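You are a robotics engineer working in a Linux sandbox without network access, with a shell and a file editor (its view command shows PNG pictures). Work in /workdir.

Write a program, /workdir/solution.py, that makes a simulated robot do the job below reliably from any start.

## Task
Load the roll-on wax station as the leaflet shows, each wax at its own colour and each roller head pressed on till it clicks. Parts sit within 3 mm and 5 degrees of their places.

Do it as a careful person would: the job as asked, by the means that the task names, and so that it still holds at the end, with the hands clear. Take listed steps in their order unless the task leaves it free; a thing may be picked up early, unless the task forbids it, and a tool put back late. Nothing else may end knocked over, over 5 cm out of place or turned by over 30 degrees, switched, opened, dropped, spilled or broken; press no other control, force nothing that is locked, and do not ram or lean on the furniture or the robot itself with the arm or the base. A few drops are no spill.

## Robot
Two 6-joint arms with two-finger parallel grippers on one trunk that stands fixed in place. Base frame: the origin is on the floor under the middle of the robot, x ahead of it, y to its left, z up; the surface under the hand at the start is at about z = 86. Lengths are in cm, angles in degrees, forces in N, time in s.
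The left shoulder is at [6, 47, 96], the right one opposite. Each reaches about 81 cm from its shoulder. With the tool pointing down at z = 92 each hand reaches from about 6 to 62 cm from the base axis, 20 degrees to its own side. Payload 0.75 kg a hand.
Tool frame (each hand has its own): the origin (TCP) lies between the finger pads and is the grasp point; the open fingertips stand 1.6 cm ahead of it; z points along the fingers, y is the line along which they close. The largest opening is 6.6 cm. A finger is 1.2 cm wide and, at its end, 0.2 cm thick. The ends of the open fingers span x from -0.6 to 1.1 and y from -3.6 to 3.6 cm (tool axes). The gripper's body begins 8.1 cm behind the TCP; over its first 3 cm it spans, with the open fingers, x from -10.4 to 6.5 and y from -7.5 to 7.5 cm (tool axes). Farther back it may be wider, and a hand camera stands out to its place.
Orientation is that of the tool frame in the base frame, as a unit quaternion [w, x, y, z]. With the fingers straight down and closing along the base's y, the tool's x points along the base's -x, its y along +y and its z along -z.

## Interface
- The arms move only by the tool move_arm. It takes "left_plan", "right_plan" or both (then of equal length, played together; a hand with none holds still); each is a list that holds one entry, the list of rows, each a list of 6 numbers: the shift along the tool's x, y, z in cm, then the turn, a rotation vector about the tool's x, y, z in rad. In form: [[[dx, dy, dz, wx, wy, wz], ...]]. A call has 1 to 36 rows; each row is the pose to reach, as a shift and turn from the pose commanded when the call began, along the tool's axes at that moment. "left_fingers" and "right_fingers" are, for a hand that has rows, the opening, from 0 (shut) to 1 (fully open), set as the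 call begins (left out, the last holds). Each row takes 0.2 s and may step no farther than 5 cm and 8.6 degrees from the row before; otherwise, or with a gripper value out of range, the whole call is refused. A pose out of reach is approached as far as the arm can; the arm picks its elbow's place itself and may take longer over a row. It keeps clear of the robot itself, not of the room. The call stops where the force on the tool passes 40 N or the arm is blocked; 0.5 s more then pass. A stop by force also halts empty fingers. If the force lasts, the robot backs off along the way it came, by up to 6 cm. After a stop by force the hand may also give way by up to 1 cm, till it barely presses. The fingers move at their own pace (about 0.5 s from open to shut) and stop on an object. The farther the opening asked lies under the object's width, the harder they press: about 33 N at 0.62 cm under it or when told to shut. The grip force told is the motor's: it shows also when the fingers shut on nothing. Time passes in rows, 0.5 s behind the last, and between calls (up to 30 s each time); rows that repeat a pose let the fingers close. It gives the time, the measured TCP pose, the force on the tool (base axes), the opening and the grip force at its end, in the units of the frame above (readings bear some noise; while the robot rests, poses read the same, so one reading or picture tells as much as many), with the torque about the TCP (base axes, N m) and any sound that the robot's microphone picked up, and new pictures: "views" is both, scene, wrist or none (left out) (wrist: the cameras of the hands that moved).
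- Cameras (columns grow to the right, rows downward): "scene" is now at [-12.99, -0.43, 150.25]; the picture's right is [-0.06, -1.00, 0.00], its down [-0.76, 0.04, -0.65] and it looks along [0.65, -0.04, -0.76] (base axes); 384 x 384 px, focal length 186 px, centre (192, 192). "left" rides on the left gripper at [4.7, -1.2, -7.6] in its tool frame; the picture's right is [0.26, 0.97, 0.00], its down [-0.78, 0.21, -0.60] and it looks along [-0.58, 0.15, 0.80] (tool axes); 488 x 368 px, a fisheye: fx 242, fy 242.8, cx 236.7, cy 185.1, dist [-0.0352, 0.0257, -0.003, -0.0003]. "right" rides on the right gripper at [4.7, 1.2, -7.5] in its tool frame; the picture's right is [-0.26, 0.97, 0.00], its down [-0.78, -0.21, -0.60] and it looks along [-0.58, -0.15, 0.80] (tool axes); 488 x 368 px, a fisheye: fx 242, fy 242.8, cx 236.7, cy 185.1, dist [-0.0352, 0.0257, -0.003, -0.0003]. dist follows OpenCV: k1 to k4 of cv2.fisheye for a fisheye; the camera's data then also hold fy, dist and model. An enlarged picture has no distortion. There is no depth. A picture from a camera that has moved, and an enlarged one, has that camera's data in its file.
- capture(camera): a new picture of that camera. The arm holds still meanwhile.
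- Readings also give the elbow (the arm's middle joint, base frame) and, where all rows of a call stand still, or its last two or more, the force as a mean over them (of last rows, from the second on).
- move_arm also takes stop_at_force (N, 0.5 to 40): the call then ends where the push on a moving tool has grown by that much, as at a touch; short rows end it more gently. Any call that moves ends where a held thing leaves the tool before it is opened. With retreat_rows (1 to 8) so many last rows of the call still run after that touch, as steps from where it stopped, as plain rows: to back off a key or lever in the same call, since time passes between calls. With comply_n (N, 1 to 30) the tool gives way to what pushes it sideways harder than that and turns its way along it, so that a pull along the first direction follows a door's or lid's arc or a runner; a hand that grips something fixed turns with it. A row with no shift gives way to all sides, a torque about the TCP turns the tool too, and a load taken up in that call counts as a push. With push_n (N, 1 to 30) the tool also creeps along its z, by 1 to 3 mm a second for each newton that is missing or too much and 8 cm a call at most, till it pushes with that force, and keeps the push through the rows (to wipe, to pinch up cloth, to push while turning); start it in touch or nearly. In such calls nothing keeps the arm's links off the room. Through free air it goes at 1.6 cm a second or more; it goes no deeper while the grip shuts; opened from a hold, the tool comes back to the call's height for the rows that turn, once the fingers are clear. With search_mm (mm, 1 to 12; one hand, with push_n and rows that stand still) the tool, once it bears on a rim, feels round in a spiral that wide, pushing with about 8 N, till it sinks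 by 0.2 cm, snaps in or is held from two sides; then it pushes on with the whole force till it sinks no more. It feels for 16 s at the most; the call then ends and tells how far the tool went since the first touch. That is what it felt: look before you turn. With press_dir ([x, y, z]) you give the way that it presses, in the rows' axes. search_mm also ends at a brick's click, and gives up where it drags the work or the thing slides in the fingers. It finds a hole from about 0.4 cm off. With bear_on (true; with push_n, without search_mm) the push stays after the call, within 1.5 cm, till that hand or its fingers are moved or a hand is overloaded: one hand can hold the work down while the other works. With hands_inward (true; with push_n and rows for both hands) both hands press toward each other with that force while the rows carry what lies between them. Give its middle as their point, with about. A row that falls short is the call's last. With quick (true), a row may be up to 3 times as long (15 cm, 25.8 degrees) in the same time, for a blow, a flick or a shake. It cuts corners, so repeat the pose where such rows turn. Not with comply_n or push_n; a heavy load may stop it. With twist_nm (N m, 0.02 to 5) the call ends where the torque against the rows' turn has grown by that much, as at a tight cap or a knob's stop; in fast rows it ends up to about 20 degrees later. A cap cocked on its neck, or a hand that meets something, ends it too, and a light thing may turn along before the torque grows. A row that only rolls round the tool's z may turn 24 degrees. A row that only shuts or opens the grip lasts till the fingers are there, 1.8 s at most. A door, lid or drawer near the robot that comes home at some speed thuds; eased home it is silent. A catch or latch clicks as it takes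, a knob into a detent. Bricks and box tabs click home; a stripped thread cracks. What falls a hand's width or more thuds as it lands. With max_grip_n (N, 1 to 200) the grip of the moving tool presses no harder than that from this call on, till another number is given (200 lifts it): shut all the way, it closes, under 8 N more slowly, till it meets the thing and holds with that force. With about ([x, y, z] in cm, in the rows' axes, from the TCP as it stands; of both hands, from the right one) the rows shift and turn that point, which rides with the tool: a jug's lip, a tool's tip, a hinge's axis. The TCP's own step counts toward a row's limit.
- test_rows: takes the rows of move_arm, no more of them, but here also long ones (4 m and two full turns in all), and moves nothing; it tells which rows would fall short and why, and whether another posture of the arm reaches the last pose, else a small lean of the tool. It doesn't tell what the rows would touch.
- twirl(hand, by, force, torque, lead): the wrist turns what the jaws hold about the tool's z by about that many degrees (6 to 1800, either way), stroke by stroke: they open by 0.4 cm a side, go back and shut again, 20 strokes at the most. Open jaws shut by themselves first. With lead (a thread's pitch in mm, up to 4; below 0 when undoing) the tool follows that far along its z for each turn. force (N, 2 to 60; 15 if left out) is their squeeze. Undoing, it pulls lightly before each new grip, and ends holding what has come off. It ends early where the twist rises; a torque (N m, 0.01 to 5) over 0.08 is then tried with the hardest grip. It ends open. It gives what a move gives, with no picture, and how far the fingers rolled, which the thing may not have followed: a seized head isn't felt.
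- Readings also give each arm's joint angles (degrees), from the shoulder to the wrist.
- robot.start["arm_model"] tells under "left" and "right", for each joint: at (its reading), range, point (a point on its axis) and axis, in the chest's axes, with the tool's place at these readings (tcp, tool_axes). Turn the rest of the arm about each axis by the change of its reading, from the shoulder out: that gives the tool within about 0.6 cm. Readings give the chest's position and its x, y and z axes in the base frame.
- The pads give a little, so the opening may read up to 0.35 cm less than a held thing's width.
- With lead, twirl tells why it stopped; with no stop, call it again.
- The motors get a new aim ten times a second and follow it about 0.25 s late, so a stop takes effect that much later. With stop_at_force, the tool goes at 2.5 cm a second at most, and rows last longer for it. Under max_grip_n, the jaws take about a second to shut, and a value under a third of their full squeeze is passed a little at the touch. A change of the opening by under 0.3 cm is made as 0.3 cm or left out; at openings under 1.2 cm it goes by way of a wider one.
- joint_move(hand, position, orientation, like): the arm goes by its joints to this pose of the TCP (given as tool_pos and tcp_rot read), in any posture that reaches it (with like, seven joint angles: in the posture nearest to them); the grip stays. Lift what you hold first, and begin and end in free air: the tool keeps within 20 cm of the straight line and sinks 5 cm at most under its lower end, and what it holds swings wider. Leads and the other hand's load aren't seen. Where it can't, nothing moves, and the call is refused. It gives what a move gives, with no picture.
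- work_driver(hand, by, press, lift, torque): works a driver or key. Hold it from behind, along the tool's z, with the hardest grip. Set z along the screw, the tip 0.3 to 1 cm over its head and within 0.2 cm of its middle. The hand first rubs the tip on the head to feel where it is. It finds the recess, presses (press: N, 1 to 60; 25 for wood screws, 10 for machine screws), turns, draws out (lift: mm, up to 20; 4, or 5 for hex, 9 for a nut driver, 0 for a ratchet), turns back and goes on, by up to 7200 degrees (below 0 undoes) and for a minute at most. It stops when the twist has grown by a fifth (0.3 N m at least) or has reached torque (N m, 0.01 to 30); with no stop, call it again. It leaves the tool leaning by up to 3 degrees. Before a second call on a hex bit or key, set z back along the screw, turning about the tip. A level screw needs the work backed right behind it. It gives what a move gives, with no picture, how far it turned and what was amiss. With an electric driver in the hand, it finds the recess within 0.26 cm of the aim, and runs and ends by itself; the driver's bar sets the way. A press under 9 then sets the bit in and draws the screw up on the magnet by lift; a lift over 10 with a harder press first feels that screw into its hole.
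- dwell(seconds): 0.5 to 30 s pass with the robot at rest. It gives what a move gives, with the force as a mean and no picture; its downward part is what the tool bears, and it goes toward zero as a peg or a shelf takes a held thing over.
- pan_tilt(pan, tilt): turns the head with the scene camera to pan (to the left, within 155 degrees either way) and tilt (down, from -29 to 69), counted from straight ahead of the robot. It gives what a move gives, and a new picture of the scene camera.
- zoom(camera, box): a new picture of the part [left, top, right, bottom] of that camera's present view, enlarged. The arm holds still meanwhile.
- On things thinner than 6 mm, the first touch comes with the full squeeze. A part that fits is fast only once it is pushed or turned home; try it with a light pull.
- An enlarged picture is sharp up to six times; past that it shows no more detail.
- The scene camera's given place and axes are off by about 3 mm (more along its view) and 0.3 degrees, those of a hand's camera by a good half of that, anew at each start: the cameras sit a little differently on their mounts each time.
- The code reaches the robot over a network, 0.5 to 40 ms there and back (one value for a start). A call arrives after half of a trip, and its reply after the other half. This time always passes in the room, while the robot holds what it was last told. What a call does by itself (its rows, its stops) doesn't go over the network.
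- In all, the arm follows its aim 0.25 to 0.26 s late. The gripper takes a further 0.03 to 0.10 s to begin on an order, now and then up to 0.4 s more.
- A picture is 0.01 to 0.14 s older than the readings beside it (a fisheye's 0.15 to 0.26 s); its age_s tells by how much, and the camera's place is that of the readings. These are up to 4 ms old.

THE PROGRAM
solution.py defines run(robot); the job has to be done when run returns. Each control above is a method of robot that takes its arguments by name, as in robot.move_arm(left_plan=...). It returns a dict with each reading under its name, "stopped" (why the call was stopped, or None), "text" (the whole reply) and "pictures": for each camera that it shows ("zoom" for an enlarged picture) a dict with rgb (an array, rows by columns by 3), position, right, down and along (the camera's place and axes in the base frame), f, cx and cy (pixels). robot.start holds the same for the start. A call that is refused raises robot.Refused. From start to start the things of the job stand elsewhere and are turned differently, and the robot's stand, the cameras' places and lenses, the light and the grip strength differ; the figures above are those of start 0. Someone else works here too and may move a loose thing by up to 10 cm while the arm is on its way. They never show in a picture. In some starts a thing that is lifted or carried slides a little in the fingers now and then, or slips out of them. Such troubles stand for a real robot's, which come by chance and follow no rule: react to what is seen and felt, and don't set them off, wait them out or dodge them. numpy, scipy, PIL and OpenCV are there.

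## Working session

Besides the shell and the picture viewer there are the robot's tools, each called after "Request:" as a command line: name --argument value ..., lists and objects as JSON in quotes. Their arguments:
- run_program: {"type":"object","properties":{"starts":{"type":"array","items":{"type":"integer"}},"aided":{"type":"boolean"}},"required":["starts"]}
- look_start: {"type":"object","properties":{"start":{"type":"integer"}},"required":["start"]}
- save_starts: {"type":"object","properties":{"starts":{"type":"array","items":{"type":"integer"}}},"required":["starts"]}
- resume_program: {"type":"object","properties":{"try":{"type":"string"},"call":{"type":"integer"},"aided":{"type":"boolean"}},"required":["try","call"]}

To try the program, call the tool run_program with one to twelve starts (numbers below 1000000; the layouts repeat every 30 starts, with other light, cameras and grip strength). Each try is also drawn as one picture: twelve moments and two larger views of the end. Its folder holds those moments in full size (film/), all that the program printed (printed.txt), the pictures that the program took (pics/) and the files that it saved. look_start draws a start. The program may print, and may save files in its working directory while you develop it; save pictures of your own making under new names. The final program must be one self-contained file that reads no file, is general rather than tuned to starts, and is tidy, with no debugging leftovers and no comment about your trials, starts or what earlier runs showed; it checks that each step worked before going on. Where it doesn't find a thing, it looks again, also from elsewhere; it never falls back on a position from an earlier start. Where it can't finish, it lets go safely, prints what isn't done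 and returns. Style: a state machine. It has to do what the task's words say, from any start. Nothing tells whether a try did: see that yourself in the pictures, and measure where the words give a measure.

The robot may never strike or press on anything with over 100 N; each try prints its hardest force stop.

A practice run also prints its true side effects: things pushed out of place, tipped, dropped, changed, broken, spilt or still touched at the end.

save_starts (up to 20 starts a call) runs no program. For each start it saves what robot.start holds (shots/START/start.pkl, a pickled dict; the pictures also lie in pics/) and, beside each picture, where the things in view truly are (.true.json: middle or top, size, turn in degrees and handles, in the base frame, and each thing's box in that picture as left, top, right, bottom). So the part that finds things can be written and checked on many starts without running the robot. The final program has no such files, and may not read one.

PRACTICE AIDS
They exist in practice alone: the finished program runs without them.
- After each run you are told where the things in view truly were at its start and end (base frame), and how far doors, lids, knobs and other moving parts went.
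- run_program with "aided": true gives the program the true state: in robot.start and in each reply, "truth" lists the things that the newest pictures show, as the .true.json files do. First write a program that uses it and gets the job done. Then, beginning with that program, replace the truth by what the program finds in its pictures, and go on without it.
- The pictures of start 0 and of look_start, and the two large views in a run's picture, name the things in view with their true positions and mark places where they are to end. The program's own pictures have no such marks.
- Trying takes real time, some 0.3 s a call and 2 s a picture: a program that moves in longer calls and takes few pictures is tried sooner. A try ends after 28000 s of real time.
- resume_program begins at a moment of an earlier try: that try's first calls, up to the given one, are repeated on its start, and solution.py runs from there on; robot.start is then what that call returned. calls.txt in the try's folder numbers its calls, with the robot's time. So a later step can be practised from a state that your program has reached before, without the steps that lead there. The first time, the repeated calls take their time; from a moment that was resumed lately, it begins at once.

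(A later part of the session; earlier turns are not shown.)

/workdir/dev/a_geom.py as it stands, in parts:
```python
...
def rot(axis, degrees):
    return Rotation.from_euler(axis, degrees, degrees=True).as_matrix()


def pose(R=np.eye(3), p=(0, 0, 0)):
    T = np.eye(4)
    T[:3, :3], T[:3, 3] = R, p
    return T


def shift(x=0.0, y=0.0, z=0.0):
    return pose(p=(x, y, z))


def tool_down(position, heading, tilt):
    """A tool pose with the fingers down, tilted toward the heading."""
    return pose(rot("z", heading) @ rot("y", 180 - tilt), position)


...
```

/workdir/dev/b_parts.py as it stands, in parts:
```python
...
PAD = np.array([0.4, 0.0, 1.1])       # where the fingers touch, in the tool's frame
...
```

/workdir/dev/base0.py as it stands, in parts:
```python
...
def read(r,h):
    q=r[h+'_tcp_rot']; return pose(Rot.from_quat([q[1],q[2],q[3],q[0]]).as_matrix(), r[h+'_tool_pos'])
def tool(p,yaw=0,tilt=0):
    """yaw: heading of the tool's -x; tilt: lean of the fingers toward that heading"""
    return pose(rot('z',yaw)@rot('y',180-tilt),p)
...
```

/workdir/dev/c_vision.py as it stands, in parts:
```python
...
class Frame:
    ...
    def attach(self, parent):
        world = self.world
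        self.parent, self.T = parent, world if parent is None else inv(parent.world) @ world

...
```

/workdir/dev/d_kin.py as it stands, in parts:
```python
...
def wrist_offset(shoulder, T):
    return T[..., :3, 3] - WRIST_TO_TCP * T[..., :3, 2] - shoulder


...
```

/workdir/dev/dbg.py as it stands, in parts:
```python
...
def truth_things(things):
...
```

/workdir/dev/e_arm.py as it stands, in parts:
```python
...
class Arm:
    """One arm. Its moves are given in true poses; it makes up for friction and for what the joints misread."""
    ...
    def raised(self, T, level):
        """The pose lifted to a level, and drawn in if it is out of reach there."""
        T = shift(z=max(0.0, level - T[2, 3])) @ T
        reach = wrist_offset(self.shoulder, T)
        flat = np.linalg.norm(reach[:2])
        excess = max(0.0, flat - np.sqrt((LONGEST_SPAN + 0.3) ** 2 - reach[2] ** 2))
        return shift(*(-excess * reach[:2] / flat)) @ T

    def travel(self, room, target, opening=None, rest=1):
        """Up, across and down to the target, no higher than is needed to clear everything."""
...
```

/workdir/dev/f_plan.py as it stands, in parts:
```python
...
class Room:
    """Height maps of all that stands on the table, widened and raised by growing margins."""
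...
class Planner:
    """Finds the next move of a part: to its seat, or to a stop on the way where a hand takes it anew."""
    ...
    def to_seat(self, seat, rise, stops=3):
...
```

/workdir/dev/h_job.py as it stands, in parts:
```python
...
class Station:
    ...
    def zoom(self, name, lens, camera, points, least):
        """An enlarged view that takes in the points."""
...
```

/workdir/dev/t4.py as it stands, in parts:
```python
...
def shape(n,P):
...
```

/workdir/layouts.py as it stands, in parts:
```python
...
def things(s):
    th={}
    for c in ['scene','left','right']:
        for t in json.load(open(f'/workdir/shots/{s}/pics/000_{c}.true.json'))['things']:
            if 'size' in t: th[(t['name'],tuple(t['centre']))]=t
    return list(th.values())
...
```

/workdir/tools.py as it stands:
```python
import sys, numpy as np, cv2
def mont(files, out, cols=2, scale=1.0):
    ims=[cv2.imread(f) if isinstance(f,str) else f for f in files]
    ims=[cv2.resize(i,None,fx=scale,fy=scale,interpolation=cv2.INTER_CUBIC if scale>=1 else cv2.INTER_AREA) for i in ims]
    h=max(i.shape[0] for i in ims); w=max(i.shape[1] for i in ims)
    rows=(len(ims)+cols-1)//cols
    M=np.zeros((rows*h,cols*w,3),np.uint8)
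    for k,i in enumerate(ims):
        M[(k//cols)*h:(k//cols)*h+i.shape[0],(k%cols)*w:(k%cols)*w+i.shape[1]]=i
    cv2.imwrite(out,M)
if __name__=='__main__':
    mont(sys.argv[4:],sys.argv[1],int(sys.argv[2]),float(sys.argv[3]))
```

View /workdir/runs/011_start1/film.png

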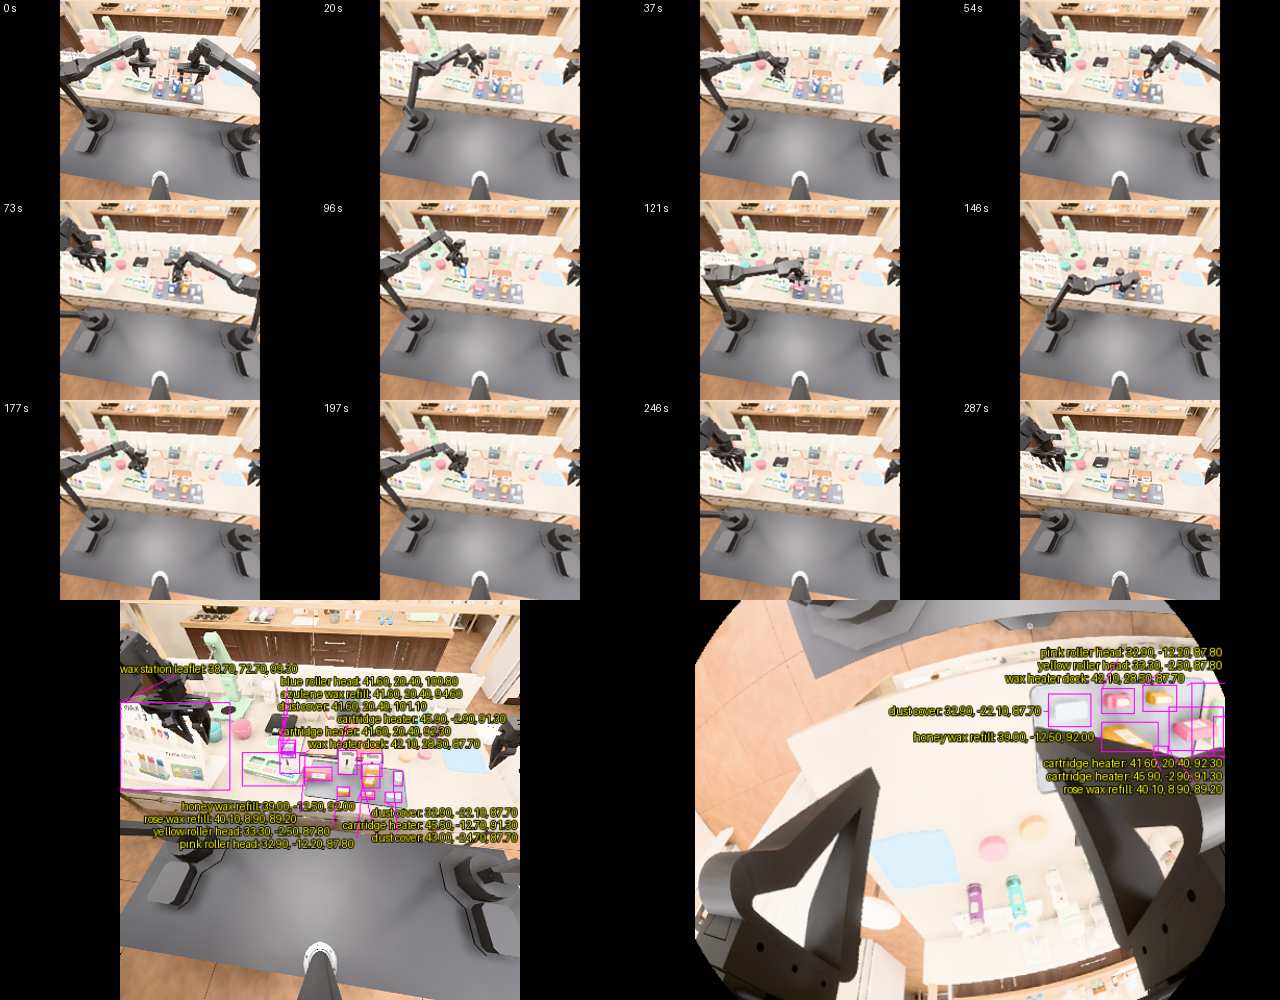

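```bash
cd /workdir/runs/011_start1; tail -n +81 printed.txt; ls pics | head -20; ls pics | wc -l
```

```text
222 look#27 right mis [.91 -.2 .16 -1.64 -.82 3.67] all [1292 1476] | cover [.01 -.01 -.01][-0 .1 .3] [224 236] | right [-.11 -0 .08][.3 .3 0] [148 183]
225 gripped right w 5.54 F [-3.9 -2.3 2.6] 
232 look#28 right mis [.88 -.22 .32 -2.08 -.87 3.65] all [510 807] | right [-.04 .02 .03][.8 -.3 -.1] [50 93] | hold [-.05 -.03 -.01][.2 -.7 -0] [107 109]
234 down right w 5.54 F [.8 4 7.4] 
238 look#29 right mis [.71 .21 -.37 -1.44 -.16 3.2] all [670 930] | cover [-.02 -0 .02][-0 .1 .2] [187 189] | right [.01 .01 .1][-.4 .5 0] [101 135]
== cover left True [41.51 20.44 99.88] tilt 20.083945756435124
252 look#30 left mis [1.03 .58 -.71 -.81 2.53 -.07] all [675 868] | cover [.05 -.02 -0][-0 0 -.2] [182 182] | left [.04 .04 .05][.1 .1 0] [45 92]
253 look#31 left mis [1.07 .61 -.77 -.94 2.59 .01] all [669 837] | cover [0 0 0][-0 -0 -0] [168 169] | left [-.01 -0 .01][0 .1 -0] [46 92]
254 look#32 left mis [1.09 .56 -.56 -.96 2.38 .01] all [675 856] | cover [0 -.01 0][-0 -0 0] [174 174] | left [.05 .02 .05][.1 -0 -0] [43 92]
260 gripped left w 2.74 F [-3.7 7.4 1.2] 
267 look#33 left mis [.66 .83 -1.1 -.47 2.53 -.9] all [1340 2364] | azulene head [.01 -0 .01][0 -.2 .2] [127 273] | left [-.04 -.04 -.02][.1 -0 .1] [ 29 164] | hold [0 .03 .09][-.1 .2 .2] [153 171]
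269 look#34 left mis [.65 .79 -.95 -.45 2.31 -.95] all [1349 2232] | azulene head [-.01 0 -.01][0 -.2 -.1] [ 97 255] | left [.01 .02 .05][-.1 -0 -.1] [ 38 163] | hold [.01 0 -.01][-.1 .1 -0] [156 171]
  aligned 3 [0 .03 1.49 -.05 -.02 .11]
  plunge [.02 -.07 -.3 -.03 -.3 -.13] [2 -.5 5.6]
  down [.07 -.04 -1.13 -.23 -.3 -.2] [1.4 -.8 6.1]
276 look#35 left mis [.66 .86 -1.07 -.39 2.43 -1.02] all [1259 2071] | azulene head [.03 -.01 -.01][0 .1 .1] [ 12 177] | left [0 .02 -.01][.1 .1 -0] [ 36 144] | hold [.01 -.02 -.03][-0 .3 -.3] [164 168]
  seated [.07 -.03 -1.09 .18 -.23 -.05]
279 look#36 left mis [.72 .84 -.99 -.49 2.38 -.84] all [1569 2485] | cover [-.03 -.05 .03][-0 .1 .1] [222 240] | left [.03 -0 .02][0 -.1 .1] [ 79 184]
  after [.06 -.04 -1.09 -.1 -.02 .07]
dict_keys(['stopped', 'text', 'time_s', 'left_tool_pos', 'left_tcp_rot', 'left_contact_force', 'left_moment', 'left_grip_width', 'left_gripper_force', 'left_joint angles', 'left_elbow', 'right_tool_pos', 'right_tcp_rot', 'right_contact_force', 'right_moment', 'right_grip_width', 'right_gripper_force', 'right_joint angles', 'right_elbow', "left joints allow a turn about the tool's z of", 'chest position', 'chest axes', 'head pan, tilt', 'truth', 'pictures'])
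000_left.json
000_left.png
000_right.json
000_right.png
000_scene.json
000_scene.png
004_zoom.json
004_zoom.png
005_zoom.json
005_zoom.png
008_left.json
008_left.png
011_zoom.json
011_zoom.png
012_zoom.json
012_zoom.png
019_zoom.json
019_zoom.png
020_zoom.json
020_zoom.png
154
```

```bash
cd /workdir/runs/011_start1; python3 -c "
import cv2,sys
sys.path.insert(0,'/workdir')
from tools import mont
ims=[]
for f in ['05_96s','06_121s','07_146s','08_177s']:
    im=cv2.imread(f'film/{f}.png'); print(im.shape); h=im.shape[0]
    ims.append(im[int(.2*h):int(.62*h),int(.15*h):int(.8*h)])
mont(ims,'/workdir/v/a.png',2,600/ims[0].shape[1])
mont([f'look{n:03d}.jpg' for n in (15,17,18,19,20,21)],'/workdir/v/b.png',2,0.6)
"
```

```text
(400, 640, 3)
(400, 640, 3)
(400, 640, 3)
(400, 640, 3)
```

View /workdir/v/a.png

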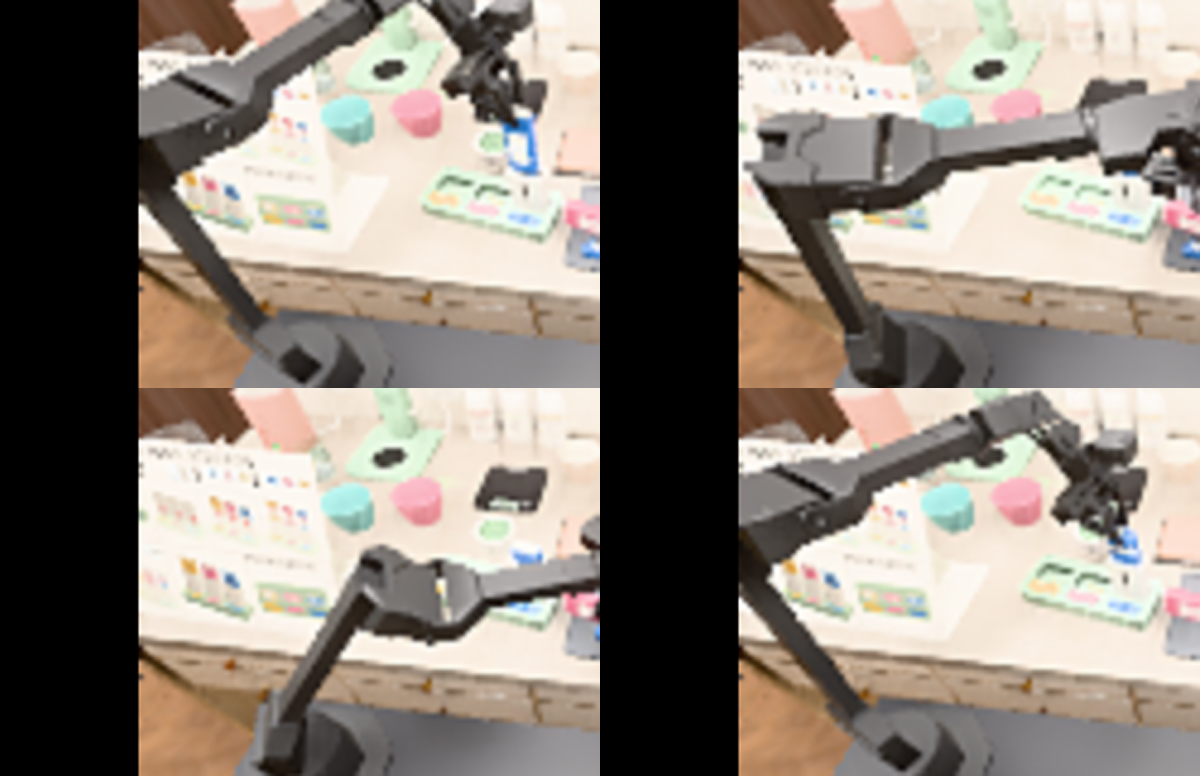

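View /workdir/v/b.png

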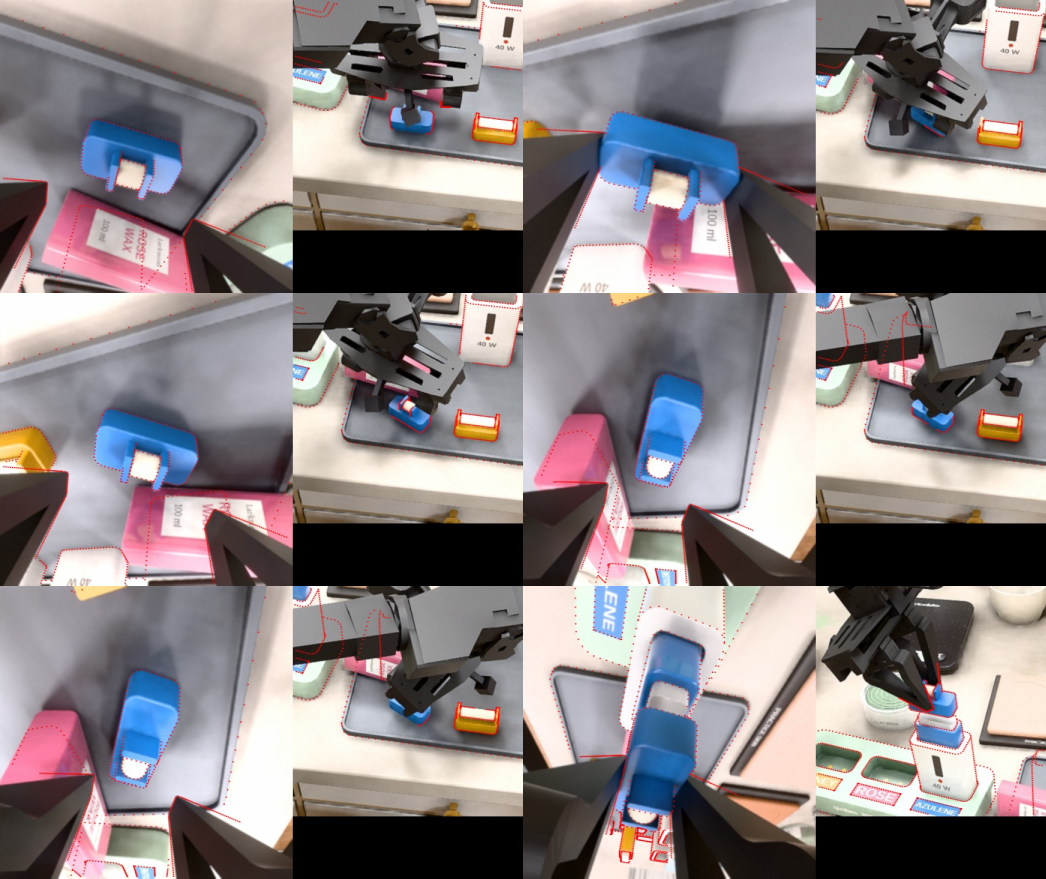

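```bash
cd /workdir/runs/011_start1; python3 -c "
import cv2,sys
sys.path.insert(0,'/workdir')
from tools import mont
mont([f'look{n:03d}.jpg' for n in (1,2,5,7,9,10,11,14)],'/workdir/v/b.png',2,0.55)
"
```

```text
(no output)
```

View /workdir/v/b.png

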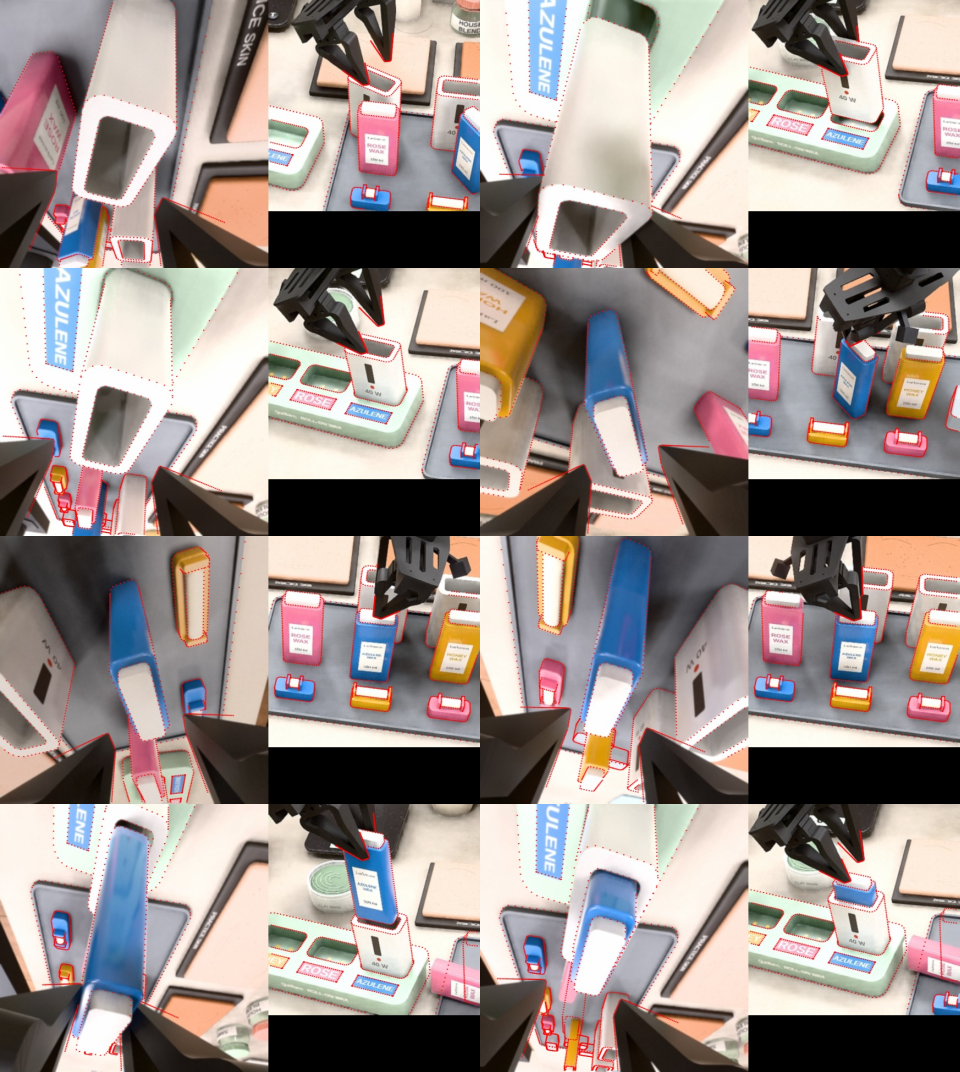

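```bash
cd /workdir/dev; cat > t10.py <<'E'
exec(''.join(open(f).read() for f in 'a_geom.py b_parts.py c_vision.py d_kin.py e_arm.py f_plan.py dbg.py'.split()))
import json,glob
for f in sorted(glob.glob('/workdir/runs/011_start1/pics/*zoom.json'))[20:26]:
    j=json.load(open(f)); print(f[-13:],{k:(np.array(v) if isinstance(v,list) else v) for k,v in j.items() if k in('position','along','age_s')})
sh=np.array([6,47,96.])
a=Arm.__new__(Arm); a.shoulder=sh
for yaw in (-90,):
    T=tool_down((37.84,-1.95,95.8),yaw,30)@shift(*-PAD)
    print('span',np.linalg.norm(wrist_offset(sh,T)))
    for lv in (100,104,108,109.5): print(lv,a.raised(T,lv)[:3,3]-T[:3,3])
E
python3 t10.py
```

```text
068_zoom.json {'position': array([41.88, 28.16, 112.68]), 'along': array([-.01, -.91, -.4]), 'age_s': 0.222}
069_zoom.json {'position': array([-13.63, .89, 149.46]), 'along': array([.56, .07, -.83]), 'age_s': 0.079}
071_zoom.json {'position': array([41.9, 28.2, 112.25]), 'along': array([-.02, -.92, -.4]), 'age_s': 0.211}
072_zoom.json {'position': array([-13.63, .89, 149.46]), 'along': array([.56, .07, -.83]), 'age_s': 0.101}
083_zoom.json {'position': array([41.53, 28.14, 103.67]), 'along': array([-.01, -.92, -.4]), 'age_s': 0.211}
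084_zoom.json {'position': array([-13.63, .89, 149.46]), 'along': array([.56, .07, -.83]), 'age_s': 0.101}
span 53.377146126478976
100 [0 0 3.05]
104 [0 0 7.05]
108 [0 0 11.05]
109.5 [-.19 .24 12.55]
```

```bash
cd /workdir/dev; cat > t10.py <<'E'
exec(''.join(open(f).read() for f in 'a_geom.py b_parts.py c_vision.py d_kin.py e_arm.py f_plan.py dbg.py'.split()))
from layouts import things
B=truth_things(things(1)); dock=[b for b in B if b.kind=='dock'][0]; tray=[b for b in B if b.kind=='tray'][0]; parts=[b for b in B if b not in(dock,tray)]
class R: start=pickle.load(open('/workdir/shots/1/start.pkl','rb'))
a=Arm(R,'left')
az=[p for p in parts if p.name=='azulene refill'][0]; ro=[p for p in parts if p.name=='rose refill'][0]; print(ro.T[:3,3],ro.t['yaw'])
h=max([p for p in parts if p.kind=='heater'],key=lambda p:p.T[1,3]); h.T=dock.T@shift(8,1,1.42)
az.T=pose(rot('z',-90),(37.84,-1.95,86.4))
m=Planner([a],dock,tray,parts,az).to_seat(h.T@shift(z=1.58),10.2); print(m.final,m.goal[:3,3])
a.tool.T=az.T@m.grip.take; az.attach(a.tool); a.load=az; a.opening=2.1
def follow(poses,*k):
    for T in poses: print((T@az.T)[:3,3],(T@az.T)[:3,2])
a.follow=follow
a.travel(Room(dock,tray,[p for p in parts if p is not az]),shift(z=8.22+1.5)@m.goal@m.grip.take)
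E
python3 t10.py
```

```text
[39.7 7.1 86.4] -92.0
True [41.56 20.46 89]
[37.84 -1.95 86.86] [-0 0 1]
[37.84 -1.95 88.16] [-0 0 1]
[37.84 -1.95 90.1] [-0 0 1]
[37.84 -1.95 92.4] [-0 0 1]
[37.84 -1.95 94.7] [-0 0 1]
[37.84 -1.95 96.64] [-0 0 1]
[37.84 -1.95 97.94] [-0 0 1]
[37.84 -1.95 98.4] [-0 0 1]
[38.02 -1.61 98.42] [-0 -0 1]
[38.52 -.6 98.47] [-0 -.01 1]
[39.25 1.03 98.55] [-0 -.01 1]
[40.09 3.17 98.64] [-0 -.02 1]
[40.89 5.69 98.72] [-0 -.03 1]
[41.54 8.43 98.79] [-0 -.03 1]
[41.96 11.2 98.84] [-0 -.03 1]
[42.13 13.81 98.85] [-0 -.03 1]
[42.11 16.11 98.83] [-0 -.02 1]
[41.96 17.98 98.8] [-0 -.01 1]
[41.76 19.35 98.76] [0 -.01 1]
[41.61 20.18 98.73] [0 -0 1]
[41.56 20.46 98.72] [-0 0 1]
[41.56 20.46 98.72] [-0 0 1]
```

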